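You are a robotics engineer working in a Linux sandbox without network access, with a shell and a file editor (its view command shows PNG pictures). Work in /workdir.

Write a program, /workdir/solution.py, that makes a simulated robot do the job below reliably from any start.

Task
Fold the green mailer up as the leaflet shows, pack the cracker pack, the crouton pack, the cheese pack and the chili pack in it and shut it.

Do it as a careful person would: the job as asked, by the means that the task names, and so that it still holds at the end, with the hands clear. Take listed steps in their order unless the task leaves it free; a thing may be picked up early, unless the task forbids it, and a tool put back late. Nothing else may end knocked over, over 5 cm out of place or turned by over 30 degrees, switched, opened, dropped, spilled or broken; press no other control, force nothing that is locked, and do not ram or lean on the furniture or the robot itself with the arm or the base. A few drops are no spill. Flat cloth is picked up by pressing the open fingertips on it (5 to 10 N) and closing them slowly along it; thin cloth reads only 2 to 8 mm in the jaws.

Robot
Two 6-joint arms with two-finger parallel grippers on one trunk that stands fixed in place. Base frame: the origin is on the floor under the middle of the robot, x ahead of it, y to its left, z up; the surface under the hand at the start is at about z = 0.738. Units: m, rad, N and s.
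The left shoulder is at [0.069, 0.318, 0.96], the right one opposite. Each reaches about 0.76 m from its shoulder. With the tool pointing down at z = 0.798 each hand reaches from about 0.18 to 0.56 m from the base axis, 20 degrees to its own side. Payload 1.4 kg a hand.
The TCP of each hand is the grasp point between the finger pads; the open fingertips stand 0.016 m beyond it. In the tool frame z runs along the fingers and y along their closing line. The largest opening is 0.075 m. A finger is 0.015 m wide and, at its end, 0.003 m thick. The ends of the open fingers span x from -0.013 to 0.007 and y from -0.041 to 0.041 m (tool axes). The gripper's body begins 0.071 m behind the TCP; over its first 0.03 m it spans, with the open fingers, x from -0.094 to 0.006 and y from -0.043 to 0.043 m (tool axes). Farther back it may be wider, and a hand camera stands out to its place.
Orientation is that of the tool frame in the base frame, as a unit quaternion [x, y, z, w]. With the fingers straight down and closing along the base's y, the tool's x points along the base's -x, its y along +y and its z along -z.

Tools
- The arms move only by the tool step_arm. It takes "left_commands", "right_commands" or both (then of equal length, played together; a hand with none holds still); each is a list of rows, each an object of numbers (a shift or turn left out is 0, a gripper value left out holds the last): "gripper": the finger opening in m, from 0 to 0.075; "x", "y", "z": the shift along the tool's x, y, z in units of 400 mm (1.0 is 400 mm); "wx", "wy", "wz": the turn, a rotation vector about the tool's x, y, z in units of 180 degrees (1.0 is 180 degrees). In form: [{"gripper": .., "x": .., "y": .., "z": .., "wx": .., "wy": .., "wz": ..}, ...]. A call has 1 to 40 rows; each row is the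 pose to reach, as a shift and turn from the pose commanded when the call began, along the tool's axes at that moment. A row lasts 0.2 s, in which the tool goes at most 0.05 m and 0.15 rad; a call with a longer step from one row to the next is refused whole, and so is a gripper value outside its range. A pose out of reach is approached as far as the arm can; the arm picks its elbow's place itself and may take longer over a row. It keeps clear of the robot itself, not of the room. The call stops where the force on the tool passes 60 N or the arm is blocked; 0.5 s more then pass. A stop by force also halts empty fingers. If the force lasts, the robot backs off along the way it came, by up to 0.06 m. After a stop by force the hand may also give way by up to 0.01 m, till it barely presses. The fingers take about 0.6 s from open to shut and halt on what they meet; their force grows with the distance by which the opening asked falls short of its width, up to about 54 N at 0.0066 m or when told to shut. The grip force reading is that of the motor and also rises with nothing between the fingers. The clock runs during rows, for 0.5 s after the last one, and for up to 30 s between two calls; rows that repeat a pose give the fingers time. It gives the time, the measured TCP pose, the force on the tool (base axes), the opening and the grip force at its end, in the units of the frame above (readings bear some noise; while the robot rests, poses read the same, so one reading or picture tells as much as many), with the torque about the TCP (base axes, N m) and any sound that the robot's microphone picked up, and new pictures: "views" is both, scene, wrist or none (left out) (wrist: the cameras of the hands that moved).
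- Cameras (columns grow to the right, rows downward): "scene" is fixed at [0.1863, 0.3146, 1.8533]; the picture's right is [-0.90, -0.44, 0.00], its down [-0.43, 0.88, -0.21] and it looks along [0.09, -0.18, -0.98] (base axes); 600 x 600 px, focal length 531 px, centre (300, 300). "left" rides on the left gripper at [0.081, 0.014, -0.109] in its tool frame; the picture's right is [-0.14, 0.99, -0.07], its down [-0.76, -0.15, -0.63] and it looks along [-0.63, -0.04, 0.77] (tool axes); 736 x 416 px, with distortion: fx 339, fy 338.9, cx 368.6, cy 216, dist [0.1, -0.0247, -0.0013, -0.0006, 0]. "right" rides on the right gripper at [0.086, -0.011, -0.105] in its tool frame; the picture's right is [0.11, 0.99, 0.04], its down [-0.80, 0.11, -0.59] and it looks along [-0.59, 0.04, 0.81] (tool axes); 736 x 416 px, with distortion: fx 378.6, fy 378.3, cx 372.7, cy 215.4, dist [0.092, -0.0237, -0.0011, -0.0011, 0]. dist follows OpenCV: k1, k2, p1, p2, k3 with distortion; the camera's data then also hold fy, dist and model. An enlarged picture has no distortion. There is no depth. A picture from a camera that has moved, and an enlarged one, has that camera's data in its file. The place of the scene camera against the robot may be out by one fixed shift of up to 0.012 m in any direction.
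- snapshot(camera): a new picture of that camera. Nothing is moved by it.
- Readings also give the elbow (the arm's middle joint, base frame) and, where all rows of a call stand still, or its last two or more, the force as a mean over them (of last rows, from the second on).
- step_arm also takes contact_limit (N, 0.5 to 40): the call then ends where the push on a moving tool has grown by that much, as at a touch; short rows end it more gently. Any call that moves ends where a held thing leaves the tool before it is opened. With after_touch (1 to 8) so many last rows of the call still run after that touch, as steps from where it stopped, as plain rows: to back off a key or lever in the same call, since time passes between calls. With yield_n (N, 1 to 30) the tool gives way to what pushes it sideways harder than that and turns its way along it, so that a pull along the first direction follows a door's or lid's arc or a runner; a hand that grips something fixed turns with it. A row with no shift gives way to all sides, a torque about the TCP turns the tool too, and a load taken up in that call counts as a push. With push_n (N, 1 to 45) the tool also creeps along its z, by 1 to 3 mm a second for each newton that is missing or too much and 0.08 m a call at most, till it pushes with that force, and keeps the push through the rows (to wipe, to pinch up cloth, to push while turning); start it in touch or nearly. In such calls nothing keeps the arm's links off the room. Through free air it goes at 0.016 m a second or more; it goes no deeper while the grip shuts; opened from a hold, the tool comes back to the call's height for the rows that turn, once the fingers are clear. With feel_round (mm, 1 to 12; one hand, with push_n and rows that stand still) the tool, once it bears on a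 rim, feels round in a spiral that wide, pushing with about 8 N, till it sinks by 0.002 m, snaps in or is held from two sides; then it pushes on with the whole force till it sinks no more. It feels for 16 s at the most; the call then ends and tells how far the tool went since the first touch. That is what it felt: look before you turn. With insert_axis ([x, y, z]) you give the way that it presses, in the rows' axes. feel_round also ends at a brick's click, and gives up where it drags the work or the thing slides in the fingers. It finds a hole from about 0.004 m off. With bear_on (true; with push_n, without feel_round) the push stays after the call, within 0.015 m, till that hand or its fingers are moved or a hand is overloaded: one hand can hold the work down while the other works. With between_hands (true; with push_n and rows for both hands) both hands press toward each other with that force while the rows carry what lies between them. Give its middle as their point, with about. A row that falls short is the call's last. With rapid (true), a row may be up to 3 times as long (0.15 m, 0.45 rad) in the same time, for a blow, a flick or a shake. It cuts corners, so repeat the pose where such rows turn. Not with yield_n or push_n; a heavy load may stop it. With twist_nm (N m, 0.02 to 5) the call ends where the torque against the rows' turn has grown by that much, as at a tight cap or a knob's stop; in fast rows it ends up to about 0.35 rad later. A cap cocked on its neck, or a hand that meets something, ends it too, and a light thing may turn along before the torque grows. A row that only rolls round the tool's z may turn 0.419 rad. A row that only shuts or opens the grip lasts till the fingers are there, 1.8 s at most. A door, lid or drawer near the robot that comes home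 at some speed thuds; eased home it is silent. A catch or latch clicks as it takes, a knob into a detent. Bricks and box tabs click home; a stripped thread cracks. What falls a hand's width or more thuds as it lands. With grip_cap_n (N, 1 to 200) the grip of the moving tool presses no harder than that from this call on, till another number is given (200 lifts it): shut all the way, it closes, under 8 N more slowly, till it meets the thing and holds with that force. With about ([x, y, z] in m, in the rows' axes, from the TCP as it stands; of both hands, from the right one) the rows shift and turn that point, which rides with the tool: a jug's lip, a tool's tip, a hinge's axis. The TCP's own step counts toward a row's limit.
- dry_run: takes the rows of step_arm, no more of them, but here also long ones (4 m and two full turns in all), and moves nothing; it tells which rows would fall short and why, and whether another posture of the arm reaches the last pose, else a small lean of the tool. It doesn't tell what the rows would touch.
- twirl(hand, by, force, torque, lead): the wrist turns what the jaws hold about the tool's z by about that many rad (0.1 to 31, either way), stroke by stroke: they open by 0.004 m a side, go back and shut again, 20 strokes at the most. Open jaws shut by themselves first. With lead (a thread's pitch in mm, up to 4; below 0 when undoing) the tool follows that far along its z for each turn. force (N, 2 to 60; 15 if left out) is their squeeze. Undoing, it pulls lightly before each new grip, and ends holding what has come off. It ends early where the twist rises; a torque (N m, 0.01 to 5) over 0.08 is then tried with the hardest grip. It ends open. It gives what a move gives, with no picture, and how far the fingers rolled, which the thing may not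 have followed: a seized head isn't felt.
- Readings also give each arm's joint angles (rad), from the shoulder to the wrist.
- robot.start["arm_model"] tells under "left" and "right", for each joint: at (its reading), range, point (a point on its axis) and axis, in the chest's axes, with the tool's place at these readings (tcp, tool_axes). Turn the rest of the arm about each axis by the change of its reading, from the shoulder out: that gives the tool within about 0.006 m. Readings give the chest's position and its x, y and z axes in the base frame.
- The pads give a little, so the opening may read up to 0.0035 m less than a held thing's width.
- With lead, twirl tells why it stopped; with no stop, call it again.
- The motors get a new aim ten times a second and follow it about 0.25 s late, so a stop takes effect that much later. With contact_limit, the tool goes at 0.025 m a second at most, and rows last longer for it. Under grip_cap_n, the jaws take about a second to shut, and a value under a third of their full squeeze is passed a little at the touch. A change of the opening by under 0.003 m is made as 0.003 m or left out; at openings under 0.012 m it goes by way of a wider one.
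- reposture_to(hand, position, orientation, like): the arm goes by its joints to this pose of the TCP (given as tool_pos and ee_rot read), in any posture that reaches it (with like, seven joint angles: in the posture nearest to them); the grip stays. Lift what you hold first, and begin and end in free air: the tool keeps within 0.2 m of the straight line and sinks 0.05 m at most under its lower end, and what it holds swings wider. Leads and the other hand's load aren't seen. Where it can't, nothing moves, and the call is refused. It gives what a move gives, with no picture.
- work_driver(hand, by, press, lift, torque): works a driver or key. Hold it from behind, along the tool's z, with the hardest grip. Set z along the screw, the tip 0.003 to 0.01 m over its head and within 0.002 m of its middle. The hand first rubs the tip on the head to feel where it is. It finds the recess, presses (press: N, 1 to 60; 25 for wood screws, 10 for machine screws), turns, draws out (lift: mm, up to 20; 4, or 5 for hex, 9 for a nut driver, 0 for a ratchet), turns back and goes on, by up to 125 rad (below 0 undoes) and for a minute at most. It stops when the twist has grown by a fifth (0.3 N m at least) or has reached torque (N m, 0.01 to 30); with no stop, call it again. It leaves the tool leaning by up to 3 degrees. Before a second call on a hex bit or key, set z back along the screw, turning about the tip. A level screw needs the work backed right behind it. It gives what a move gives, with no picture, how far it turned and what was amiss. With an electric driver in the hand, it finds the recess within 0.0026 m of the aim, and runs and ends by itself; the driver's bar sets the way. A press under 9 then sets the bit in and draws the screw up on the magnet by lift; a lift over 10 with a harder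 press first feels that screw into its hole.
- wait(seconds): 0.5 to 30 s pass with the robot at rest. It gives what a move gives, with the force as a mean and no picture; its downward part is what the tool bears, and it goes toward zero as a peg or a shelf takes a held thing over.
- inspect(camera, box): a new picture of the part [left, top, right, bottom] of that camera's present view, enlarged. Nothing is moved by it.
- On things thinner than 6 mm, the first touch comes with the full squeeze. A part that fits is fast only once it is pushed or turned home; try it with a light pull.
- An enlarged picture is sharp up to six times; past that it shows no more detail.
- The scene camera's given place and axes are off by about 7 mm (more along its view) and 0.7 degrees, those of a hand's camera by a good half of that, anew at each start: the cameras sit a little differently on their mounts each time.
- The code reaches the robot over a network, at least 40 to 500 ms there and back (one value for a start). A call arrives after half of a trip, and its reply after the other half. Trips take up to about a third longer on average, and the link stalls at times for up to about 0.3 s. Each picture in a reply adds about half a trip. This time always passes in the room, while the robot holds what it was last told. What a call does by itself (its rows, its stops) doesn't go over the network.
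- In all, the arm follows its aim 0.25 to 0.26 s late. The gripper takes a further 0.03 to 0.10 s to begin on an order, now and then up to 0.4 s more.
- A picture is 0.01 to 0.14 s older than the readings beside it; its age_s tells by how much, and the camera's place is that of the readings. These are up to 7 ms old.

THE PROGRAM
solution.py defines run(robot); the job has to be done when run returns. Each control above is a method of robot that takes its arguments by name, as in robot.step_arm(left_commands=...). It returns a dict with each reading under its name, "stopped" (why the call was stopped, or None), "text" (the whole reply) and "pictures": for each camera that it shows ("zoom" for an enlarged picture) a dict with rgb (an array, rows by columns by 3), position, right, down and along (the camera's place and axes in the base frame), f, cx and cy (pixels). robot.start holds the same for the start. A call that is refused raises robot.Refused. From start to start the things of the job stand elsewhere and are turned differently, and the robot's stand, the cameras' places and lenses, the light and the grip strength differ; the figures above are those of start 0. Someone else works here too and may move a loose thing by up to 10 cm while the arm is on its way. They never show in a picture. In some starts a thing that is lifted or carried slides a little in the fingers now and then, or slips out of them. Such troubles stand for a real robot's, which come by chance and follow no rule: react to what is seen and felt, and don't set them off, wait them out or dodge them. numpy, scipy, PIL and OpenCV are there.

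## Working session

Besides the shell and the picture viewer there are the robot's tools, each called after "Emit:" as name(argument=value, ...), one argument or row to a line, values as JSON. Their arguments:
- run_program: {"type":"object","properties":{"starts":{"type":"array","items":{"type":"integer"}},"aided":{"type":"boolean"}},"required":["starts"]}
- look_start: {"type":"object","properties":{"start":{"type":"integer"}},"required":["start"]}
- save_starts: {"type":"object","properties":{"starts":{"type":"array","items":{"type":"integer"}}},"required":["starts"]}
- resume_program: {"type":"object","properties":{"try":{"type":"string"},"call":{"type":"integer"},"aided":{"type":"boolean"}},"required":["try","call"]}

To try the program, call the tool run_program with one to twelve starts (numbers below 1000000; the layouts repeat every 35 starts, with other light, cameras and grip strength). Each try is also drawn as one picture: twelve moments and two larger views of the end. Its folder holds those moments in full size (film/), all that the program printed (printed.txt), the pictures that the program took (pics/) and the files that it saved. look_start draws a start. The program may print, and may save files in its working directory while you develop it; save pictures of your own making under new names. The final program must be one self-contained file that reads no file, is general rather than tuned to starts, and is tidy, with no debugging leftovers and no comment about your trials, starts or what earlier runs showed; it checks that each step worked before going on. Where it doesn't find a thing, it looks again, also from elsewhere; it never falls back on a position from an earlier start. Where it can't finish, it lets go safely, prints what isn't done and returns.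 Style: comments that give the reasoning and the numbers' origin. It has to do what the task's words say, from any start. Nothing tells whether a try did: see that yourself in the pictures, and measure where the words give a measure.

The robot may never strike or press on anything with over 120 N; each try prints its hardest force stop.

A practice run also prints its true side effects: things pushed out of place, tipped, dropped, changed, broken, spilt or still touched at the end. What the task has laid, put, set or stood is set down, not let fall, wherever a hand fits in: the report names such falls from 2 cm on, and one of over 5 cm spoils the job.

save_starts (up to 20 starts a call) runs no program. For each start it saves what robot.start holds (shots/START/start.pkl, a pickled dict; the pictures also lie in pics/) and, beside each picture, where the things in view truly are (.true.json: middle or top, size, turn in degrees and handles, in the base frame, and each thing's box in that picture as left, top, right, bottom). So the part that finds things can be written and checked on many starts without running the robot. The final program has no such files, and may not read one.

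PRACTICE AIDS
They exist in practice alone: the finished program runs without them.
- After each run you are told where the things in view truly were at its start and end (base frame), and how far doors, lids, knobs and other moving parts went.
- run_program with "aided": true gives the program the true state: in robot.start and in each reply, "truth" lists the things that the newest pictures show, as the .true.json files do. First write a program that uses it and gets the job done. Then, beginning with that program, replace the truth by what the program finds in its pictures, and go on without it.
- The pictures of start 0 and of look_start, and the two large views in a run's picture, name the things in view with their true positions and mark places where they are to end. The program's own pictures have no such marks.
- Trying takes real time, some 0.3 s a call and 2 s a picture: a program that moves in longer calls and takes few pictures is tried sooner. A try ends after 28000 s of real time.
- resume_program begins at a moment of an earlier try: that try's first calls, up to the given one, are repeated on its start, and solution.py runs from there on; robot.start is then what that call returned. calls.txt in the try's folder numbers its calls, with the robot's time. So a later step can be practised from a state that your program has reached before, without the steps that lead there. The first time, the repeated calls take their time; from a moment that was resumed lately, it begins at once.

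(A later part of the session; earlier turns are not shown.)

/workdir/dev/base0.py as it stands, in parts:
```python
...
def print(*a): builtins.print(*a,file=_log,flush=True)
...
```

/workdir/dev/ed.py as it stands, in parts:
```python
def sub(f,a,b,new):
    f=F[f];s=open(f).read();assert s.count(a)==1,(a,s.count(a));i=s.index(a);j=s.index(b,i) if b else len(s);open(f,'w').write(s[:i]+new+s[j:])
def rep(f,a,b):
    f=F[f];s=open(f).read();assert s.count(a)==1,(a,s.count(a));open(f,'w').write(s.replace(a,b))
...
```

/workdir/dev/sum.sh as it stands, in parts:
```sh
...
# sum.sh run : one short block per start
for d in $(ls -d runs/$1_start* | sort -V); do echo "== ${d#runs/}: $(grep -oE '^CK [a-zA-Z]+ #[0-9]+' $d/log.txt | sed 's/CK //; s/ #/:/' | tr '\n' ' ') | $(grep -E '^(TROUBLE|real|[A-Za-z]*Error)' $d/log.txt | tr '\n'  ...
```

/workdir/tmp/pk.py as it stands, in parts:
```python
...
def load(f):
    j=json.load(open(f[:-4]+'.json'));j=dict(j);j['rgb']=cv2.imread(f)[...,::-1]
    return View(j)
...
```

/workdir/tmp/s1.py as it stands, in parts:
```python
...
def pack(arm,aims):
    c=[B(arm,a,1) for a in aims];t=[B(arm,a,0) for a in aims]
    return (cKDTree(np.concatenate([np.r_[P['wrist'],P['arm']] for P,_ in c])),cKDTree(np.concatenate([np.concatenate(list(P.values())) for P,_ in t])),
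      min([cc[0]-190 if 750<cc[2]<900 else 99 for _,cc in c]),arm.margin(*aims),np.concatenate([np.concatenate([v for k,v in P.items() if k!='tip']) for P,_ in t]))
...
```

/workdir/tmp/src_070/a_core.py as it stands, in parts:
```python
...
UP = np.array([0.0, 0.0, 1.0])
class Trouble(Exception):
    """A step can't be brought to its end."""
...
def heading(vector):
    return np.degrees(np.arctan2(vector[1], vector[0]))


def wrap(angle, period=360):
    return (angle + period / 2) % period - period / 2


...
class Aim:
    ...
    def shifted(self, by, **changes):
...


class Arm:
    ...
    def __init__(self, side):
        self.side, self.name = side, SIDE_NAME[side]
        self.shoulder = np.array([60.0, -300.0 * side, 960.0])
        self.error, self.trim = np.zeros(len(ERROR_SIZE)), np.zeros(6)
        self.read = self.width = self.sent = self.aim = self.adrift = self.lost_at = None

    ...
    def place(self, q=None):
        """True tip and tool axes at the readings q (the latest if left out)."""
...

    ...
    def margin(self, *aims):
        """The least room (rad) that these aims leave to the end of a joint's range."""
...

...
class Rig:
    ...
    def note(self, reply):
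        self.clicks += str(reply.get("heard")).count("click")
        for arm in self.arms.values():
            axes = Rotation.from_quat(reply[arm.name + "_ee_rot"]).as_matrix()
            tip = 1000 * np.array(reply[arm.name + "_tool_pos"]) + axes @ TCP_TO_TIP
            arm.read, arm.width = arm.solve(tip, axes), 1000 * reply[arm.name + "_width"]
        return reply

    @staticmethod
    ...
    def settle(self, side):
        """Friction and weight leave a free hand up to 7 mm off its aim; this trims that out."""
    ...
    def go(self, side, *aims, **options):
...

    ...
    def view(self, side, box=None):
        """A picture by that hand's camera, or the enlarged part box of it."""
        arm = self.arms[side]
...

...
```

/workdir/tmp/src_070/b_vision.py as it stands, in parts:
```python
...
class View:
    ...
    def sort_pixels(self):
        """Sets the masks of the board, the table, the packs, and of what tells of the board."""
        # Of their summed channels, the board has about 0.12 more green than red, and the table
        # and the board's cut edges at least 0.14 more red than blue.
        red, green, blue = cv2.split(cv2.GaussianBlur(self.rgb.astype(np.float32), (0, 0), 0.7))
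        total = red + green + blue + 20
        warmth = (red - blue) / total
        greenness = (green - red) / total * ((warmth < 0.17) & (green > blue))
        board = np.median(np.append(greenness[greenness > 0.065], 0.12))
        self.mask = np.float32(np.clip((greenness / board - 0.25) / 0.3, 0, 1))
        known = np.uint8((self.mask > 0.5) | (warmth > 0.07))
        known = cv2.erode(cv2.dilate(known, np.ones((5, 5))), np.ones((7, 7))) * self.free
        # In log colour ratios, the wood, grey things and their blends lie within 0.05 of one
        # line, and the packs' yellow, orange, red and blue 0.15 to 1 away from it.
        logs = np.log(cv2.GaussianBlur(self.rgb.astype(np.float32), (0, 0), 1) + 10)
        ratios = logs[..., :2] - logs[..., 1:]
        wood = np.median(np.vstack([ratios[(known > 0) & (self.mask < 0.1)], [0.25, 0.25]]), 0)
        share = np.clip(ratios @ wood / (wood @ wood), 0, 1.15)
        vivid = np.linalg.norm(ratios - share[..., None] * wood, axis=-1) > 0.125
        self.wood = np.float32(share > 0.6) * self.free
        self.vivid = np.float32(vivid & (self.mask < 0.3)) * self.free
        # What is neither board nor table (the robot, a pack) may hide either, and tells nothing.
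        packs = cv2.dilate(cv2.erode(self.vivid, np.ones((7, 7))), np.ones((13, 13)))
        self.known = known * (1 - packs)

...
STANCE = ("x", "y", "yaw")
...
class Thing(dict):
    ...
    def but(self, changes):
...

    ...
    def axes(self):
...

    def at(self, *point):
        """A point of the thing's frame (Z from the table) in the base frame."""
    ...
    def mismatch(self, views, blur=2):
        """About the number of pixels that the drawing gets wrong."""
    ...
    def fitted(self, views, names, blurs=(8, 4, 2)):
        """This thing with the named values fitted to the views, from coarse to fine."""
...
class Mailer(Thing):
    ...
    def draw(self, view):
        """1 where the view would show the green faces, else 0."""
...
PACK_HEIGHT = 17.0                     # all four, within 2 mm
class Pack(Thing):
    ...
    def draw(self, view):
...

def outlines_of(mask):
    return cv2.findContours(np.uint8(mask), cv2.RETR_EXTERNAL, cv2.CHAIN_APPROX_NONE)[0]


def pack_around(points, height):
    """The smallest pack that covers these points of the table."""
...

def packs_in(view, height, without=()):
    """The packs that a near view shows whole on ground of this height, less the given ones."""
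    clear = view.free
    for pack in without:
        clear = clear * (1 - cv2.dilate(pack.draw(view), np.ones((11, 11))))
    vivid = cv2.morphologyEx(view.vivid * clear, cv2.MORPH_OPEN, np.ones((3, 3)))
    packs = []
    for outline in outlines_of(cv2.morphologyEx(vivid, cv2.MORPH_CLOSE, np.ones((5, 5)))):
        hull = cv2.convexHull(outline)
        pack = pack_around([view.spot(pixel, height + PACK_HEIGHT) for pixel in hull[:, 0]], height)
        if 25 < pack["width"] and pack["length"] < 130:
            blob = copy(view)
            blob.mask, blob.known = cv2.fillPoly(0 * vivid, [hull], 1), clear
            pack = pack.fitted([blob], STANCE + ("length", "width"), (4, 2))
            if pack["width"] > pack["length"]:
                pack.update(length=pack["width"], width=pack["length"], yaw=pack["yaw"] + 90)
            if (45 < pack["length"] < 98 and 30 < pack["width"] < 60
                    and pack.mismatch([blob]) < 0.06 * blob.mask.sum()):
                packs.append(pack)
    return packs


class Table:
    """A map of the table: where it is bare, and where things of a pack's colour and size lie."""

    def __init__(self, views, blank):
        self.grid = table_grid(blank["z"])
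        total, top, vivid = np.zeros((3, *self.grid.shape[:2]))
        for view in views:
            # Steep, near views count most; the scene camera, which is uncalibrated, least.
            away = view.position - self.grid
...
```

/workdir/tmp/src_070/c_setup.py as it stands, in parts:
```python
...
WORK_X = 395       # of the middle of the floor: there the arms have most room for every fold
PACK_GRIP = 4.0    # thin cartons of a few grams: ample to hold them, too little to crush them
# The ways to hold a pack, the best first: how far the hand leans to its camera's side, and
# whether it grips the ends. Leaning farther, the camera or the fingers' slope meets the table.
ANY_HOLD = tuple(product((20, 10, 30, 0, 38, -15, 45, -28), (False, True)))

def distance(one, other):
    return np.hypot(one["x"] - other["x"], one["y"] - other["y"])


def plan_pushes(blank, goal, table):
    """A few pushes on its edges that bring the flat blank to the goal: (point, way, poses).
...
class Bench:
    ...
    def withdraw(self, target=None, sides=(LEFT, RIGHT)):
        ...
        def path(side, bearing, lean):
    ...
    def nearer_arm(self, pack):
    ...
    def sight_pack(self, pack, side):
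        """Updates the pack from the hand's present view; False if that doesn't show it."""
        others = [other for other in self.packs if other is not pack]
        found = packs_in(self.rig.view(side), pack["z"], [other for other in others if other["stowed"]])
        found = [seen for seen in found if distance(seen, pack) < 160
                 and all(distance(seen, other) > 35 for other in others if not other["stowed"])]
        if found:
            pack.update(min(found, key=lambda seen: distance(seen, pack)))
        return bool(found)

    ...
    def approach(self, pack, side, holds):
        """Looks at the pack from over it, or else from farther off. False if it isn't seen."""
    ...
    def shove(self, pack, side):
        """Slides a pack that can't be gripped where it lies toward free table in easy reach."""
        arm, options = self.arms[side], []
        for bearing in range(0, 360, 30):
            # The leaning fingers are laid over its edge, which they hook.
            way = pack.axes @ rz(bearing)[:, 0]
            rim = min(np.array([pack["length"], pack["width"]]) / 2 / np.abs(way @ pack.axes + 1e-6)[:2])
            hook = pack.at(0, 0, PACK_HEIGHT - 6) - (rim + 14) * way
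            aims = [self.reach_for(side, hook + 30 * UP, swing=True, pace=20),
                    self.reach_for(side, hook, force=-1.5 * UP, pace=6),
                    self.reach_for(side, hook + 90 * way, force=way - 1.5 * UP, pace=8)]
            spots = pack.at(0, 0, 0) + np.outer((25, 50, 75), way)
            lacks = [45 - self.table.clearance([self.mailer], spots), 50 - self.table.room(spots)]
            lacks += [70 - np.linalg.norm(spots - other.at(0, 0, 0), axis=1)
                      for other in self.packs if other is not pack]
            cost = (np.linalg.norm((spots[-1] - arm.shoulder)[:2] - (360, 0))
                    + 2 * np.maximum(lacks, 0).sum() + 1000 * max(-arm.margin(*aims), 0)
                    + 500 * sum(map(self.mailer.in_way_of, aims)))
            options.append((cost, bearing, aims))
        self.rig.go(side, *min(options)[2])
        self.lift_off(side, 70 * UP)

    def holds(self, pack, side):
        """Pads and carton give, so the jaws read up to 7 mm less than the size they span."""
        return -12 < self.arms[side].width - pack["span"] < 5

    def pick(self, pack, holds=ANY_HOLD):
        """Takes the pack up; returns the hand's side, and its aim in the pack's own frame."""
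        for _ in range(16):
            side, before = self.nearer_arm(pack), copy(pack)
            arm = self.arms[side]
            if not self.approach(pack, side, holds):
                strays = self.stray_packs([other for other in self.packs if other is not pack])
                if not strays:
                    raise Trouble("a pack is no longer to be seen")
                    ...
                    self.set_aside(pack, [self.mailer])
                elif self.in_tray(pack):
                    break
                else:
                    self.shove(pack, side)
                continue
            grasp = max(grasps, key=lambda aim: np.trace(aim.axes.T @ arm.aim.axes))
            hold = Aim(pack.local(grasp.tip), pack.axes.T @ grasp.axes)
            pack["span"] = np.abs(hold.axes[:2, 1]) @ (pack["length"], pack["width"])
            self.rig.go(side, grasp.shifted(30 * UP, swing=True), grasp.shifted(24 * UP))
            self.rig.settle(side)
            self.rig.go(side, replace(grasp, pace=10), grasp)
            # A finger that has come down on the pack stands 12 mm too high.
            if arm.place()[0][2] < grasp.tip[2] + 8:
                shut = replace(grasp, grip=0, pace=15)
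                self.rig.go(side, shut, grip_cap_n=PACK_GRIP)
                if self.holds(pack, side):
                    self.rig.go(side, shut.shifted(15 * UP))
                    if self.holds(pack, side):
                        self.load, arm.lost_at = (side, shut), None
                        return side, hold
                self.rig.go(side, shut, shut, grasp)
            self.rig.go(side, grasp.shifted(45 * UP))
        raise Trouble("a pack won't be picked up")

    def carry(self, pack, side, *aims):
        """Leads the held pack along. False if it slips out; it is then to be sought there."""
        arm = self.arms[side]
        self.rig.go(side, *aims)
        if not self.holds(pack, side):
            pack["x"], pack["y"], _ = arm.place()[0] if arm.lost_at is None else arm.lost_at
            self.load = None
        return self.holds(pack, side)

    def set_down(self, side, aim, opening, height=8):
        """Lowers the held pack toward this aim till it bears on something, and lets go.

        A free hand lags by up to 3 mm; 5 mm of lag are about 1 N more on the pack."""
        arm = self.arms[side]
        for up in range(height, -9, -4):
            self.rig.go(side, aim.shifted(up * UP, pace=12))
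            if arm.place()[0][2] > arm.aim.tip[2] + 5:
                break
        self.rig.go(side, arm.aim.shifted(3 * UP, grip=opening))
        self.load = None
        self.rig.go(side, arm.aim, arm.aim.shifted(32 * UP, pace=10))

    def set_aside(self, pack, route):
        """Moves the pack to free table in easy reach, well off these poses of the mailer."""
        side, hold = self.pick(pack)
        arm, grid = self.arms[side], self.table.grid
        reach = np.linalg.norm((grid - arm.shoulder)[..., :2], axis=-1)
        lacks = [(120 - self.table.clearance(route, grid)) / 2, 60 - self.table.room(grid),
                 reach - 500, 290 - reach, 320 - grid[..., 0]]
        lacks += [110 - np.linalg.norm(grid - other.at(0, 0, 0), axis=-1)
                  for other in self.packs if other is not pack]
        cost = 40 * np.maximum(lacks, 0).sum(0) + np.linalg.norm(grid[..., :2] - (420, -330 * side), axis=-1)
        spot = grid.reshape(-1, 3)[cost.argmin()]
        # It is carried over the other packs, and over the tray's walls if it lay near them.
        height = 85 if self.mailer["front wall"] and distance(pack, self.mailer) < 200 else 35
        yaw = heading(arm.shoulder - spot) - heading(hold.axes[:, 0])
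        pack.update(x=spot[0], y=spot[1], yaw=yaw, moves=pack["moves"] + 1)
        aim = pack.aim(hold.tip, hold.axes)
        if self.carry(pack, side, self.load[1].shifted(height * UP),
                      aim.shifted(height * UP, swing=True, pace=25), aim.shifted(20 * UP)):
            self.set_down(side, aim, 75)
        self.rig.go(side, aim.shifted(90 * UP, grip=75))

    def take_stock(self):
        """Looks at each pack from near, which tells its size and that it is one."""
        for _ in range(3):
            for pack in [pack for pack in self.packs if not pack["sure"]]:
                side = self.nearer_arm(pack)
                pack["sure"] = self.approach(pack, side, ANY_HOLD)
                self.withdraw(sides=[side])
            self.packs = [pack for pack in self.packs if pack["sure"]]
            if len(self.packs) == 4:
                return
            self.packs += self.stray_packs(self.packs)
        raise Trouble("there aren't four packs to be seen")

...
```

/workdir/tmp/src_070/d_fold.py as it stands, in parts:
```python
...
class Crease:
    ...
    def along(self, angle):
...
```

```bash
cd /workdir
python3 - <<'E'
exec(open('dev/ed.py').read())
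rep('a',"self.read = self.width = self.sent = self.aim = self.adrift = self.lost_at = None",
"self.read = self.width = self.squeeze = None\n        self.sent = self.aim = self.adrift = self.lost_at = None")
rep('a','''1000 * reply[arm.name + "_width"]
''','''1000 * reply[arm.name + "_width"]
            arm.squeeze = reply[arm.name + "_grasp_force"]
''')
rep('c','''PACK_GRIP = 4.0    # thin cartons of a few grams: ample to hold them, too little to crush them
''','''PACK_GRIP = 1.5    # ample for a thin carton of a few grams, which 10 N would crush
''')
sub('c','    def holds(self','    def pick(self','''    def clasp(self, side, span):
        """Closes the jaws on a pack of about this span; tells whether they found it.

        They move by 3 mm at the least, which may add 10 N whatever their cap. So they open and
        close in turn, a millimetre farther each time, till they feel the pack."""
        arm = self.arms[side]
        for size in range(min(round(span) + 4, 69), round(span) - 8, -1):
            for opening in (size + 6, size + 0.5):
                self.rig.go(side, *[replace(arm.aim, grip=opening)] * 3, grip_cap_n=PACK_GRIP + 0.5)
            if arm.squeeze > PACK_GRIP:
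                return True
        return False

    def holds(self, side):
        return self.arms[side].squeeze > PACK_GRIP / 3

''')
sub('c','            pack["span"] =','    def set_down(self','''            self.rig.go(side, grasp.shifted(30 * UP, swing=True), grasp.shifted(24 * UP))
            self.rig.settle(side)
            self.rig.go(side, replace(grasp, pace=10), grasp)
            # A finger that has come down on the pack stands 12 mm too high. One that bears on the
            # ground is eased, or its friction would be taken for the pack.
            lag = arm.place()[0][2] - grasp.tip[2]
            if 2 < lag < 8:
                self.rig.go(side, grasp.shifted(lag * UP))
            if lag < 8 and self.clasp(side, np.abs(hold.axes[:2, 1]) @ (pack["length"], pack["width"])):
                self.load, arm.lost_at = (side, arm.aim), None
                if self.carry(pack, side, arm.aim.shifted(15 * UP, pace=15)):
                    return side, hold
            self.rig.go(side, *[replace(arm.aim, grip=grasp.grip)] * 2, grasp.shifted(45 * UP))
        raise Trouble("a pack won't be picked up")

    def carry(self, pack, side, *aims):
        """Leads the held pack along. False if it slips out; it is then to be sought there."""
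        arm = self.arms[side]
        self.rig.go(side, *[replace(aim, grip=arm.aim.grip) for aim in aims])
        if not self.holds(side):
            pack["x"], pack["y"], _ = arm.place()[0] if arm.lost_at is None else arm.lost_at
            self.load = None
        return self.holds(side)

''')
rep('c',"self.rig.go(side, aim.shifted(up * UP, pace=12))","self.rig.go(side, aim.shifted(up * UP, grip=arm.aim.grip, pace=12))")
sub('c','        spot = grid.reshape','        if self.carry(pack, side, self.load[1]','''        # It is carried over the other packs, and over the tray's walls if it lay near them.
        height = 85 if self.mailer["front wall"] and distance(pack, self.mailer) < 200 else 35
        for spot, roll in product(grid.reshape(-1, 3)[np.argsort(cost, None)[:3000]], (0, 40, -40, 80, -80)):
            pack.update(x=spot[0], y=spot[1],
                        yaw=heading(arm.shoulder - spot) + roll - heading(hold.axes[:, 0]))
            aim = pack.aim(hold.tip, hold.axes)
            if arm.margin(aim, aim.shifted(90 * UP)) > 0.15:
                break
        pack["moves"] += 1
''')
E
cat dev/ed.py; grep -n "span\"\]" src/*.py; sed -n 1,60p runs/070_start13/log.txt | cut -c1-230 | grep -v sweep
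```

```text
def sub(f,a,b,new):
    f=F[f];s=open(f).read();assert s.count(a)==1,(a,s.count(a));i=s.index(a);j=s.index(b,i) if b else len(s);open(f,'w').write(s[:i]+new+s[j:])
def rep(f,a,b):
    f=F[f];s=open(f).read();assert s.count(a)==1,(a,s.count(a));open(f,'w').write(s.replace(a,b))
import glob
F={x[4]:x for x in glob.glob('src/*.py')};F['h']='dev/hook.py'
 #1 survey:2 l tip[-354 -132 242] off[2 0 0] w75 F[-0.3 -0. 0.4] d(-229 61 7) 
 #53 approach:11 l tip[-211 171 96] off[2 0 4] w75 F[-0.5 0.7 -1.2] d(-13 -17 2) 
 #56 approach:11 r tip[353 114 93] off[0 -3 5] w75 F[0.1 -0.1 0.1] d(-13 -17 2) 
 #59 approach:11 r tip[326 -85 79] off[-1 -3 2] w75 F[0.3 0.3 0.1] d(-13 -17 2) 
 #75 approach:11 l tip[-252 69 80] off[1 -1 2] w75 F[-0.2 0.2 -0.3] d(-13 -17 2) 
CK survey #78 t=135 est(478.8 217.7 -85.1) d(-17.8 11.3 4.6 2.1) tilt0 
REAL survey 138
table yaw -3 edge 309 leaflet 808 goal 435 0 -90 packs [array([664., 428., 101.,  79.,  51.]), array([660., -96.,  26.,  56.,  39.]), array([ 474., -121.,    3.,   65.,   46.]), array([515., 528.,  82.,  82.,  52.])]
 #79 approach:11 r tip[336 -84 80] off[1 -1 3] w75 F[-0.3 1.1 -2.5] d(-13 -17 2) 
 #81 pick:26 r tip[334 -35 32] off[-1 0 3] w75 F[-0.1 0.4 -1. ] d(-13 -17 2) 
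 #83 pick:28 r tip[336 -34 5] off[1 0 0] w75 F[0. -0.4 0.9] d(-13 -17 2) 
 #84 pick:32 r tip[336 -35 2] off[1 -1 -3] w0 F[0.1 -0.9 2.2] d(-13 -17 2) 
 #85 pick:38 r tip[336 -35 2] off[1 -1 -3] w75 F[0.1 -0.8 1.9] d(-13 -17 2) 
 #86 pick:39 r tip[336 -35 45] off[1 -1 -5] w75 F[0.2 -1. 2.7] d(-13 -17 2) 
 #87 approach:11 r tip[331 -83 76] off[-2 2 -2] w75 F[0.1 0.1 -0.4] d(-13 -17 2) 
 #89 approach:11 r tip[293 -147 77] off[2 -2 0] w75 F[-0.1 0.1 0.3] d(-13 -17 2) 
 #91 pick:26 r tip[299 -95 32] off[2 -2 3] w75 F[-0.1 -0. 0.3] d(-13 -17 2) 
 #93 pick:28 r tip[295 -93 5] off[-2 1 0] w75 F[0.1 0.1 -0.4] d(-13 -17 2) 
 #94 pick:32 r tip[295 -93 3] off[-1 1 -2] w44 F[0.3 -0.4 1. ] d(-13 -17 2) 
 #95 pick:34 r tip[297 -96 14] off[1 -2 -6] w44 F[0.3 -0.6 2.3] d(-13 -17 2) 
 #96 carry:3 r tip[567 -106 28] off[1 1 3] w44 F[0.1 1.2 -3. ] d(-13 -17 2) 
 #97 set_down:6 r tip[567 -108 14] off[1 -1 1] w44 F[-0. 0.9 -2. ] d(-13 -17 2) 
 #98 set_down:6 r tip[567 -107 10] off[1 0 1] w44 F[-0. 1. -2.4] d(-13 -17 2) 
 #99 set_down:6 r tip[567 -107 7] off[1 0 2] w44 F[0. 1.2 -2.9] d(-13 -17 2) 
 #100 set_down:6 r tip[567 -106 2] off[2 1 1] w44 F[-0.1 0.8 -2.1] d(-13 -17 2) 
 #101 set_down:6 r tip[567 -106 2] off[1 1 5] w44 F[0.2 1.9 -5. ] d(-13 -17 2) 
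 #102 set_down:9 r tip[564 -105 3] off[-2 2 3] w75 F[0.6 0.8 -2.5] d(-13 -17 2) 
 #103 set_down:11 r tip[564 -109 30] off[-1 -2 -2] w75 F[0.1 -0.3 1.3] d(-13 -17 2) 
 #104 set_aside:19 r tip[566 -107 93] off[0 0 -2] w75 F[-0. -0. 0.2] d(-13 -17 2) 
 #106 approach:11 l tip[-210 157 95] off[0 -3 2] w75 F[0.3 -0.5 1.1] d(-13 -17 2) 
 #108 shove:19 l tip[-188 151 7] off[0 -2 -4] w0 F[0.6 -2. 0.8] d(-7 -22 4) 
 #110 approach:11 l tip[-210 161 89] off[1 0 -3] w74 F[0.2 -0.5 0.6] d(-7 -23 4) 
 #112 approach:11 l tip[-206 101 99] off[1 1 -1] w74 F[-0.4 0.1 -1. ] d(-7 -23 4) 
 #114 shove:19 l tip[-225 117 8] off[-1 -3 -3] w0 F[-0.8 0. -1.1] d(-7 -23 4) 
 #116 approach:11 l tip[-206 99 98] off[0 -1 -2] w74 F[0.2 -0.2 1.3] d(-7 -23 4) 
 #118 approach:11 l tip[-246 69 74] off[1 -2 -3] w74 F[0. -0.3 1.6] d(-7 -23 4) 
 #135 approach:11 l tip[142 34 75] off[1 -1 -3] w74 F[-0.3 -0.2 0.9] d(-7 -23 4) 
TROUBLE a pack is no longer to be seen
real 247 cpu 21
```

```bash
cd /workdir && cat dev/mont.py | head -20; ls runs/070_start13/pics/*.png | tail -42 | xargs -n1 basename | tr '\n' ' '; python3 - <<'E'
import cv2,numpy as np,glob
fs=[glob.glob('runs/070_start13/pics/%03d_*.png'%n)[0] for n in (107,111,113,117,119,121)]
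im=[cv2.resize(cv2.imread(f),(490,277)) for f in fs]
cv2.imwrite('tmp/z.png',np.vstack([np.hstack(im[:3]),np.hstack(im[3:])]))
E
```

```text
import sys,glob,cv2,numpy as np
# usage: mont.py run pattern cols size [slice]
run=sorted(glob.glob('runs/*'))[-1] if sys.argv[1]=='-' else glob.glob('runs/'+sys.argv[1]+'*')[0]
f=sorted(glob.glob(run+'/'+sys.argv[2]));cols=int(sys.argv[3]);s=int(sys.argv[4])
if len(sys.argv)>5: f=eval('f['+sys.argv[5]+']') if ':' in sys.argv[5] else [f[int(i)] for i in sys.argv[5].split(',')]
ims=[]
for x in f:
    im=cv2.imread(x);im=cv2.resize(im,(s,int(s*im.shape[0]/im.shape[1])),interpolation=cv2.INTER_AREA)
    cv2.putText(im,x.split('/')[-1][:-4],(3,14),0,.5,(0,0,0),3);cv2.putText(im,x.split('/')[-1][:-4],(3,14),0,.5,(0,255,255),1);ims.append(im)
H=max(i.shape[0] for i in ims);ims=[np.pad(i,((0,H-i.shape[0]),(0,0),(0,0))) for i in ims]
while len(ims)%cols: ims.append(0*ims[0])
cv2.imwrite('tmp/z.png',np.vstack([np.hstack(ims[i:i+cols]) for i in range(0,len(ims),cols)]));print(run,len(f))
065_left.png 069_right.png 073_right.png 077_left.png 078_right.png 080_left.png 081_right.png 084_left.png 085_right.png 087_left.png 088_right.png 090_scene.png 092_left.png 098_right.png 107_right.png 109_right.png 129_left.png 134_left.png 136_left.png 141_left.png 143_left.png 145_left.png 148_left.png 149_right.png 151_left.png 152_right.png 154_left.png 155_right.png 157_left.png 158_right.png 159_scene.png 161_left.png 163_left.png 165_left.png 166_right.png 169_left.png 170_right.png 172_left.png 173_right.png 175_left.png 176_right.png 177_scene.png Traceback (most recent call last):
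  File "<stdin>", line 2, in <module>
IndexError: list index out of range
```

View /workdir/tmp/z.png

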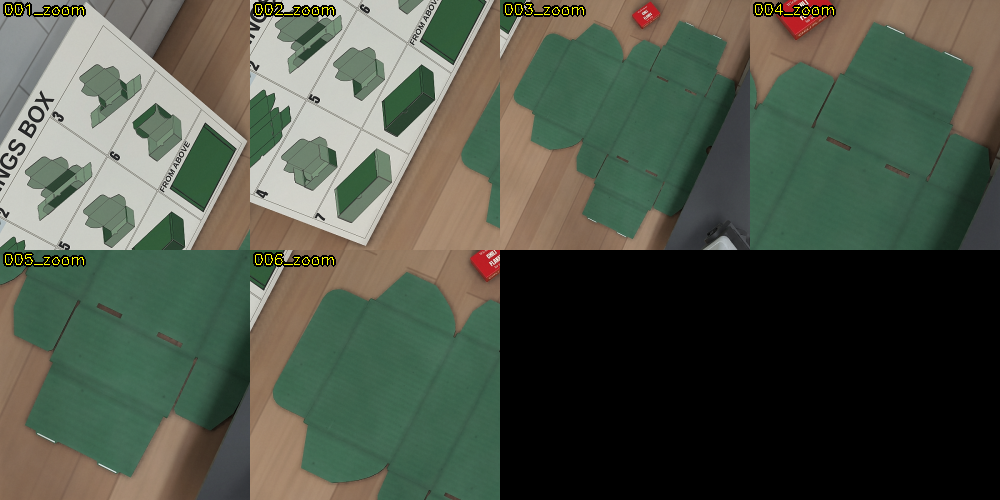

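```bash
cd /workdir && python3 - <<'E'
import cv2,numpy as np,glob
fs=[glob.glob('runs/070_start13/pics/%03d_*.png'%n)[0] for n in (129,134,136,141,143,145)]
im=[cv2.resize(cv2.imread(f),(400,226)) for f in fs]
cv2.imwrite('tmp/z.png',np.vstack([np.hstack(im[:3]),np.hstack(im[3:])]))
E
```

```text
(no output)
```

View /workdir/tmp/z.png

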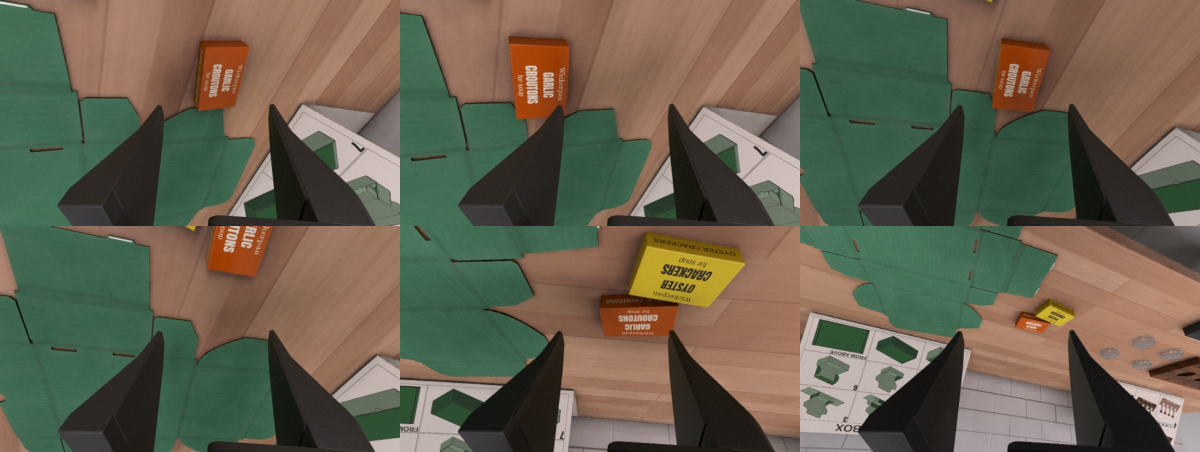

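```bash
cd /workdir && ls shots | tr '\n' ' '; python3 - <<'E'
import json,glob
for s in sorted(int(x[6:]) for x in glob.glob('shots/*')):
  T={}
  for f in glob.glob(f'shots/{s}/pics/*.true.json')+glob.glob(f'shots/{s}/*.true.json'):
    t=json.load(open(f)); t=t.get('things',t) if isinstance(t,dict) else t
    for x in t: T[x['name']]=x
  print(s,*['%s(%d,%d)h%d'%(n[:3],*[round(1000*v) for v in x['centre'][:2]],round(1000*(x['foot_top_z'][1]-x['foot_top_z'][0]))) for n,x in sorted(T.items()) if n.endswith('pack')])
E
cat tmp/pk.py | head -30
```

```text
0 1 10 11 12 13 14 15 16 17 18 19 2 3 4 5 6 7 8 9 0 che(346,575)h17 chi(416,-67)h17 cra(243,603)h17 cro(355,-247)h17
1 che(299,473)h17 chi(622,21)h16 cra(536,-257)h17 cro(457,395)h17
2 che(576,-235)h17 chi(322,-256)h15 cra(418,458)h19 cro(552,336)h19
3 che(515,-216)h18 chi(656,-97)h16 cra(674,510)h19 cro(458,436)h19
4 che(313,-141)h18 chi(396,-280)h15 cra(313,424)h18 cro(514,482)h18
5 che(233,-315)h17 chi(659,294)h15 cra(459,279)h18 cro(389,-349)h18
6 che(394,522)h17 chi(350,-47)h17 cra(341,625)h18 cro(450,-117)h18
7 che(442,560)h18 chi(425,-139)h15 cra(202,550)h18 cro(590,-14)h18
8 che(566,522)h18 chi(421,-282)h17 cra(361,-101)h17 cro(461,555)h17
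9 che(579,403)h16 chi(298,-190)h16 cra(268,344)h18 cro(406,-169)h18
10 che(519,344)h18 chi(295,-275)h16 cra(349,312)h19 cro(571,-160)h19
11 che(315,-267)h17 chi(549,426)h17 cra(679,123)h17 cro(444,-319)h17
12 che(423,-224)h18 chi(326,-251)h16 cra(663,166)h19 cro(521,398)h19
13 che(466,-106)h18 chi(653,-73)h16 cra(492,532)h19 cro(641,445)h19
14 che(371,-203)h16 chi(329,488)h15 cra(416,-54)h17 cro(522,341)h17
15 che(337,-187)h17 chi(673,383)h16 cra(573,-245)h18 cro(438,470)h18
16 che(371,-161)h17 chi(429,488)h16 cra(366,-297)h19 cro(381,626)h19
17 che(433,-239)h16 chi(591,412)h16 cra(594,-132)h16 cro(719,445)h16
18 che(297,-129)h16 chi(425,-137)h17 cra(409,478)h18 cro(243,411)h18
19 che(506,-262)h16 chi(355,-306)h16 cra(495,449)h17 cro(757,303)h17
import glob,json,sys
exec(''.join(open(f).read() for f in sorted(glob.glob('src/*.py'))))
def load(f):
    j=json.load(open(f[:-4]+'.json'));j=dict(j);j['rgb']=cv2.imread(f)[...,::-1]
    return View(j)
if __name__=='__main__':
    ims=[]
    for n in('066','121','124'):
        v=load('runs/062_start12/pics/%s_left.png'%n)
        logs = np.log(cv2.GaussianBlur(v.rgb.astype(np.float32), (0, 0), 1) + 10);r=logs[..., :2] - logs[..., 1:]
        x=v.rgb[...,::-1].copy();x[v.vivid>0]=(255,0,255);ims.append(x[:200,220:520])
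        print(n,'wood',np.median(r[20:100,450:600].reshape(-1,2),0),'top',np.median(r[70:110,330:390].reshape(-1,2),0),'side',np.median(r[35:50,330:390].reshape(-1,2),0),[dict((k,round(float(a))) for k,a in p.items()) for p in packs_in(v,738)])
    cv2.imwrite('tmp/z.png',np.hstack(ims))
```

```bash
cd /workdir && python3 - <<'E'
exec(open('dev/ed.py').read())
rep('b','''        self.wood = np.float32(share > 0.6) * self.free
''','''        self.hue = wrap(heading(np.moveaxis(ratios, -1, 0)) + 30)    # rises from blue to yellow
        self.wood = np.float32(share > 0.6) * self.free
''')
sub('b','def packs_in(','class Table','''def packs_of(pixels, clear, view, height, split=True):
    """The packs that the patches of these pixels show, where the view is clear."""
    packs = []
    pixels = cv2.morphologyEx(pixels, cv2.MORPH_OPEN, np.ones((3, 3)))
    for outline in outlines_of(cv2.morphologyEx(pixels, cv2.MORPH_CLOSE, np.ones((5, 5)))):
        hull = cv2.convexHull(outline)
        pack = pack_around([view.spot(pixel, height + PACK_HEIGHT) for pixel in hull[:, 0]], height)
        if pack["width"] < 25 or pack["length"] > 220:
            continue
        patch = copy(view)
        patch.mask, patch.known = cv2.fillPoly(0 * pixels, [hull], 1), clear
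        pack = pack.fitted([patch], STANCE + ("length", "width"), (4, 2))
        if pack["width"] > pack["length"]:
            pack.update(length=pack["width"], width=pack["length"], yaw=pack["yaw"] + 90)
        # One pack's hues span up to 20 degrees, and those of any two lie over 30 apart.
        low, high = np.percentile(view.hue[pixels * patch.mask > 0], (15, 85))
        if split and high - low > 27:
            parts = [pixels * patch.mask * (sign * (view.hue - (low + high) / 2) > 0) for sign in (-1, 1)]
            pair = [pack for part, other in (parts, parts[::-1]) for pack in packs_of(
                part, clear * (1 - cv2.dilate(other, np.ones((5, 5)))), view, height, False)]
            if len(pair) == 2 and distance(*pair) > 30:
                packs += pair
                continue
        if (45 < pack["length"] < 98 and 30 < pack["width"] < 60
                and pack.mismatch([patch]) < 0.06 * patch.mask.sum()):
            packs.append(pack)
    return packs


def packs_in(view, height, without=()):
    """The packs that a near view shows whole on ground of this height, less the given ones."""
    clear = view.free
    for pack in without:
        clear = clear * (1 - cv2.dilate(pack.draw(view), np.ones((11, 11))))
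    return packs_of(view.vivid * clear, clear, view, height)


''')
rep('c','''def distance(one, other):
    return np.hypot(one["x"] - other["x"], one["y"] - other["y"])


''','')
rep('b','''def outlines_of(''','''def distance(one, other):
    return np.hypot(one["x"] - other["x"], one["y"] - other["y"])


def outlines_of(''')
rep('c','''            lacks += [70 - np.linalg.norm(spots - other.at(0, 0, 0), axis=1)
''','''            lacks += [2 * (95 - np.linalg.norm(spots - other.at(0, 0, 0), axis=1))
''')
E
cat > tmp/pk2.py <<'E'
import sys;sys.path.insert(0,'tmp')
from pk import *
import pk,time
for n in (129,134,136,141,143,145):
    v=load('runs/070_start13/pics/%03d_left.png'%n)
    print(n,[[round(float(p[k])) for k in('x','y','yaw','length','width')] for p in packs_in(v,742)])
# hue stats over many near pictures
S=[]
for f in sorted(glob.glob('runs/070_start*/pics/09[2-9]_*t.png')+glob.glob('runs/070_start*/pics/1[01]?_*t.png')):
    v=load(f)
    for p in packs_in(v,738):
        m=(p.draw(v)*v.vivid)>0
        if m.sum()>2500: S.append(np.percentile(v.hue[m],(15,50,85)))
S=np.array(S);S=S[S[:,1].argsort()];print(len(S),*['%d(%d)'%(b,c-a) for a,b,c in S])
E
python3 tmp/pk2.py
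```

```text
129 [[627, 442, 104, 72, 46]]
134 [[554, 423, 101, 75, 49]]
136 [[548, 423, 101, 77, 50]]
141 [[539, 483, 11, 49, 44]]
143 []
145 [[499, 496, 99, 70, 43], [453, 522, 83, 75, 51]]
21 -103(12) -95(24) -89(16) -89(19) -88(16) 17(9) 23(11) 27(23) 40(12) 56(14) 57(12) 57(15) 60(8) 61(6) 71(8) 77(10) 92(5) 95(6) 102(3) 108(5) 110(4)
```

```bash
cd /workdir && ls runs/080_start9/pics/*.png | sed -n '28,45p' | xargs -n1 basename | tr '\n' ' '; cat > tmp/pk3.py <<'E'
import sys;sys.path.insert(0,'tmp')
from pk import *
ims=[]
for f in sys.argv[2:]:
    v=load(f);x=v.rgb[...,::-1].copy();P=packs_in(v,float(sys.argv[1]))
    cv2.drawContours(x,outlines_of(v.vivid),-1,(255,0,255),1)
    for p in P: cv2.drawContours(x,outlines_of(p.draw(v)),-1,(0,255,0),1)
    print([[round(float(p[k])) for k in('x','y','yaw','length','width')] for p in P],np.histogram(v.hue[v.vivid>0],np.arange(0,121,10))[0]);ims.append(x[:260,180:580])
cv2.imwrite('tmp/z.png',np.hstack(ims))
E
F=$(ls runs/080_start9/pics/*left.png | tail -6 | sed -n '1p;3p'); python3 tmp/pk3.py 735 $F runs/070_start13/pics/143_left.png
```

```text
062_right.png 063_scene.png 066_left.png 068_left.png 072_left.png 076_left.png 080_right.png 084_right.png 087_left.png 090_left.png 092_left.png 130_left.png 132_left.png 134_left.png 288_right.png 290_right.png 292_right.png 571_right.png [[624, 415, 6, 71, 43]] [0 0 0 0 0 0 0 0 0 0 0 0]
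[[624, 415, 6, 71, 43]] [0 0 0 0 0 0 0 0 0 0 0 0]
[] [    0     0     0     0     0     0  1043  6186  1777  1055  5574 14470]
```

View /workdir/tmp/z.png

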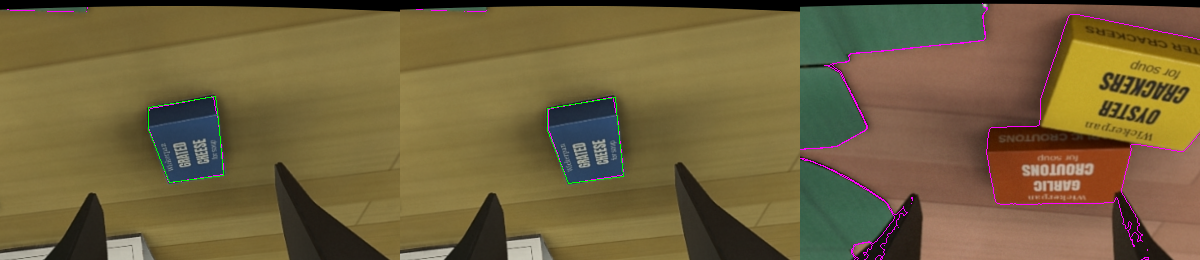

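```bash
cd /workdir && python3 - <<'E'
exec(open('dev/ed.py').read())
rep('b','''            packs.append(pack)
    return packs


def packs_in''','''            rim = cv2.erode(view.free, np.ones((7, 7)), borderValue=0)[outline[:, 0, 1], outline[:, 0, 0]]
            packs.append(pack.but(dict(whole=rim.mean() > 0.85)))
    return packs


def packs_in''')
rep('b','shows whole on ground','shows on ground')
rep('c','''            pack.update(min(found, key=lambda seen: distance(seen, pack)))
''','''            seen = min(found, key=lambda seen: distance(seen, pack))
            # One that is partly hidden seems smaller, and may seem turned.
            if pack["whole"] and (pack["length"] > seen["length"] + 6 or pack["width"] > seen["width"] + 5):
                seen = dict(x=seen["x"], y=seen["y"], yaw=pack["yaw"] + wrap(
                    seen["yaw"] - pack["yaw"], 90 if seen["length"] < pack["width"] + 8 else 180))
            pack.update(seen, whole=pack["whole"] or seen["whole"])
''')
sub('c','            for pack in [pack for pack in self.packs if not pack["sure"]]:','            self.packs = [pack','''            for pack in [pack for pack in self.packs if not pack["sure"]]:
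                side = self.nearer_arm(pack)
                for _ in range(3):
                    pack["sure"] = self.approach(pack, side, ANY_HOLD)
                    if pack["whole"] or not pack["sure"]:
                        break
                self.withdraw(sides=[side])
''')
rep('c',"grasp.shifted(30 * UP, swing=True), grasp.shifted(24 * UP))","grasp.shifted(60 * UP, swing=True), *[grasp.shifted(24 * UP, pace=20)] * 2)")
E
for s in 14 18; do grep -E 'table yaw|CK |nudge|^   >' runs/070_start$s/log.txt | sed 's/out of reach, approached as far as the arm can//; s/w0 F[^]]*]//' | cut -c1-130 | head -42; done
```

```text
CK survey #65 t=120 est(279.7 150.2 -94.4) d(5.3 0.8 3.0 1.4) tilt0 
table yaw 7 edge 191 leaflet 647 goal 330 0 -110 packs [array([328., 491.,  66.,  54.,  39.]), array([523., 346.,  68.,  73.,  47.
 #116 nudge_blank:15 r tip[507 28 248] off[1 0 0] w75 F[-0.1 -0.1 0.8] d(-0 4 2) 
 #122 nudge_blank:16 l tip[-95 35 3] off[-14 -1 3]  d(140 39 3) 
 #127 nudge_blank:15 r tip[360 -23 249] off[0 -3 1] w75 F[0. 0.2 0.3] d(-1 7 0) 
 #131 nudge_blank:16 l tip[-136 216 6] off[-22 -9 6]  d(3 8 -2) 
   > LIMIT 132 left 2 [-16.1  78.3  15.6  89.4  -2.4 -64.9] go
 #136 nudge_blank:15 r tip[356 -4 248] off[0 0 0] w75 F[0. -0.1 0.5] d(-2 7 1) 
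 #139 nudge_blank:16 l tip[-215 -52 3] off[11 -72 3]  d(-2 10 0) 
 #144 nudge_blank:15 r tip[356 4 248] off[0 -1 0] w75 F[0.1 -0. 0.3] d(-2 6 1) 
 #147 nudge_blank:16 l tip[-212 -70 3] off[5 -77 3]  d(-2 6 1) 
 #152 nudge_blank:15 r tip[356 5 248] off[-1 1 0] w75 F[0.2 -0.1 0.2] d(-2 7 1) 
 #155 nudge_blank:16 l tip[-212 -70 3] off[5 -77 3]  d(-2 7 1) 
 #160 nudge_blank:15 r tip[357 4 248] off[0 0 0] w75 F[-0.1 -0. 0.4] d(-2 7 1) 
 #164 nudge_blank:16 l tip[-213 -70 3] off[4 -77 3]  d(-2 7 1) 
 #169 nudge_blank:15 r tip[356 5 248] off[-1 0 0] w75 F[0.2 -0. -0.2] d(-2 7 1) 
 #172 nudge_blank:16 l tip[-212 -71 3] off[5 -78 3]  d(-2 7 1) 
 #177 nudge_blank:15 r tip[356 8 248] off[0 0 0] w75 F[-0.1 -0.1 -0.3] d(-2 7 1) 
 #181 nudge_blank:16 l tip[-214 -63 3] off[10 -68 3]  d(-2 7 1) 
 #186 nudge_blank:15 r tip[354 7 249] off[-2 -1 1] w75 F[0.4 0.1 -0.4] d(-2 8 1) 
 #189 nudge_blank:16 l tip[-212 -60 3] off[12 -66 3]  d(-2 8 1) 
 #194 nudge_blank:15 r tip[356 8 248] off[0 -2 0] w75 F[-0. 0.1 1.2] d(-2 7 1) 
 #198 nudge_blank:16 l tip[-211 -72 3] off[5 -64 3]  d(-2 7 1) 
 #203 nudge_blank:15 r tip[357 10 249] off[1 0 1] w75 F[-0.1 0. -0.5] d(-2 6 1) 
 #206 nudge_blank:16 l tip[-211 -72 3] off[4 -64 3]  d(-2 6 1) 
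 #211 nudge_blank:15 r tip[355 8 248] off[-1 -1 0] w75 F[0.1 0. 1.1] d(-2 7 1) 
 #215 nudge_blank:16 l tip[-212 -71 3] off[4 -63 3]  d(-2 7 1) 
 #220 nudge_blank:15 r tip[355 10 248] off[-1 0 0] w75 F[0.2 -0.1 0.4] d(-2 7 1) 
 #224 nudge_blank:16 l tip[-213 -73 3] off[3 -65 3]  d(-2 7 1) 
 #229 nudge_blank:15 r tip[357 9 248] off[1 -1 0] w75 F[-0.2 0. 0.7] d(-2 7 1) 
 #233 nudge_blank:16 l tip[-211 -71 3] off[4 -63 3]  d(-2 7 1) 
 #238 nudge_blank:15 r tip[357 11 248] off[0 1 0] w75 F[-0.1 -0.1 0. ] d(-2 7 1) 
 #241 nudge_blank:16 l tip[-212 -73 3] off[4 -65 3]  d(-2 7 1) 
 #246 nudge_blank:15 r tip[357 10 247] off[0 0 -1] w75 F[-0.1 -0.1 0.9] d(-2 7 1) 
 #249 nudge_blank:16 l tip[-210 -71 3] off[6 -63 3]  d(-2 7 1) 
 #254 nudge_blank:15 r tip[356 9 247] off[-1 -1 -1] w75 F[0.1 -0.1 2.2] d(-2 7 1) 
 #258 nudge_blank:16 l tip[-212 -72 3] off[3 -64 3]  d(-2 7 1) 
 #263 nudge_blank:15 r tip[356 10 249] off[0 0 1] w75 F[0.1 0. -0.6] d(-2 7 1) 
 #267 nudge_blank:16 l tip[-212 -73 3] off[4 -65 3]  d(-2 7 1) 
 #272 nudge_blank:15 r tip[357 9 248] off[1 0 0] w75 F[-0.1 0. 0.1] d(-2 7 1) 
 #276 nudge_blank:16 l tip[-212 -73 3] off[4 -65 3]  d(-2 7 1) 
 #281 nudge_blank:15 r tip[356 10 247] off[0 0 -1] w75 F[-0.1 -0.1 1. ] d(-2 7 1) 
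CK survey #65 t=116 est(292.4 138.7 -109.2) d(7.6 -4.7 2.3 -0.8) tilt0 
table yaw 3 edge 155 leaflet 645 goal 325 0 -115 packs [array([398., 488.,  28.,  74.,  47.]), array([230., 417.,   8.,  75.,  49.
 #99 nudge_blank:15 r tip[475 137 239] off[-2 -1 0] w74 F[0.4 0.1 0.1] d(3 8 -1) 
 #103 nudge_blank:16 l tip[-120 114 1] off[-8 -9 1]  d(101 18 -13) 
 #108 nudge_blank:15 r tip[342 201 238] off[-1 -1 0] w74 F[0.2 0.1 -0.2] d(0 6 -1) 
 #112 nudge_blank:16 l tip[-211 44 1] off[4 -23 1]  d(10 49 -18) 
 #117 nudge_blank:15 r tip[272 248 237] off[0 -1 -1] w74 F[0. 0.1 1.5] d(-2 6 -1) 
   > 119 left hand : row 3 (row 3: the arm would meet the robot's body; short by 0.022 m and 
   > REFUSED 120 reposture_to it found no way there; nothing moved
   > 122 left hand : row 1 (row 1: the arm would meet the robot's body; short by 0.004 m and 
   > REFUSED 123 reposture_to it found no way there; nothing moved
   > 124 left hand : row 1 (row 1: the arm would meet the robot's body; short by 0.007 m and 
   > REFUSED 125 reposture_to it found no way there; nothing moved
   > 126 left hand : row 1 (row 1: the arm would meet the robot's body; short by 0.008 m and 
   > REFUSED 127 reposture_to it found no way there; nothing moved
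 #127 nudge_blank:16 l tip[-34 -141 53] off[0 2 6]  d(-2 6 -1) 
 #133 nudge_blank:15 r tip[272 249 238] off[-1 0 0] w74 F[0.1 0. 0.1] d(-1 7 -1) 
   > LIMIT 134 left 0 [-75.5  75.1  12.7  88.8   0.6  67.7] go
   > 134 left hand : row 18 (row 18: the arm would meet the robot's body; short by 0.004 m an
   > 136 left hand : row 3 (row 3: the arm would meet the robot's body; short by 0.011 m and 
   > 140 left hand : row 3 (row 3: the arm would meet the robot's body; short by 0.01 m and 0
   > REFUSED 141 reposture_to it found no way there; nothing moved
 #141 nudge_blank:16 l tip[167 93 47] off[0 1 5]  d(-1 7 -1) 
   > LIMIT 142 left 2 [-74.5  72.2  12.7  91.8   0.8  66.6] go
 #147 nudge_blank:15 r tip[272 247 238] off[-1 -2 0] w74 F[0.1 0.2 0.5] d(-1 6 -1) 
   > 149 left hand : row 3 (row 3: the arm would meet the robot's body; short by 0.022 m and 
   > REFUSED 150 reposture_to it found no way there; nothing moved
   > 154 left hand : row 1 (row 1: the arm would meet the robot's body; short by 0.009 m and 
   > REFUSED 155 reposture_to it found no way there; nothing moved
 #155 nudge_blank:16 l tip[-34 -141 52] off[1 4 8]  d(-1 6 -1) 
 #161 nudge_blank:15 r tip[273 248 239] off[0 -1 1] w74 F[0.1 0. -0.3] d(-1 6 -1) 
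   > LIMIT 162 left 0 [-75.5  75.1  12.7  88.8   0.6  67.6] go
   > 162 left hand : row 18 (row 18: the arm would meet the robot's body; short by 0.006 m an
   > 164 left hand : row 3 (row 3: the arm would meet the robot's body; short by 0.011 m and 
   > 167 left hand : row 3 (row 3: the arm would meet the robot's body; short by 0.009 m and 
   > REFUSED 168 reposture_to it found no way there; nothing moved
 #168 nudge_blank:16 l tip[167 93 46] off[-1 0 3]  d(-1 6 -1) 
   > LIMIT 169 left 2 [-74.6  72.2  12.7  91.5   0.9  66.7] go
 #174 nudge_blank:15 r tip[272 248 238] off[-1 -1 0] w74 F[0.1 0.2 0.5] d(-1 6 -1) 
   > 176 left hand : row 3 (row 3: the arm would meet the robot's body; short by 0.022 m and 
   > REFUSED 177 reposture_to it found no way there; nothing moved
   > 181 left hand : row 1 (row 1: the arm would meet the robot's body; short by 0.009 m and 
```

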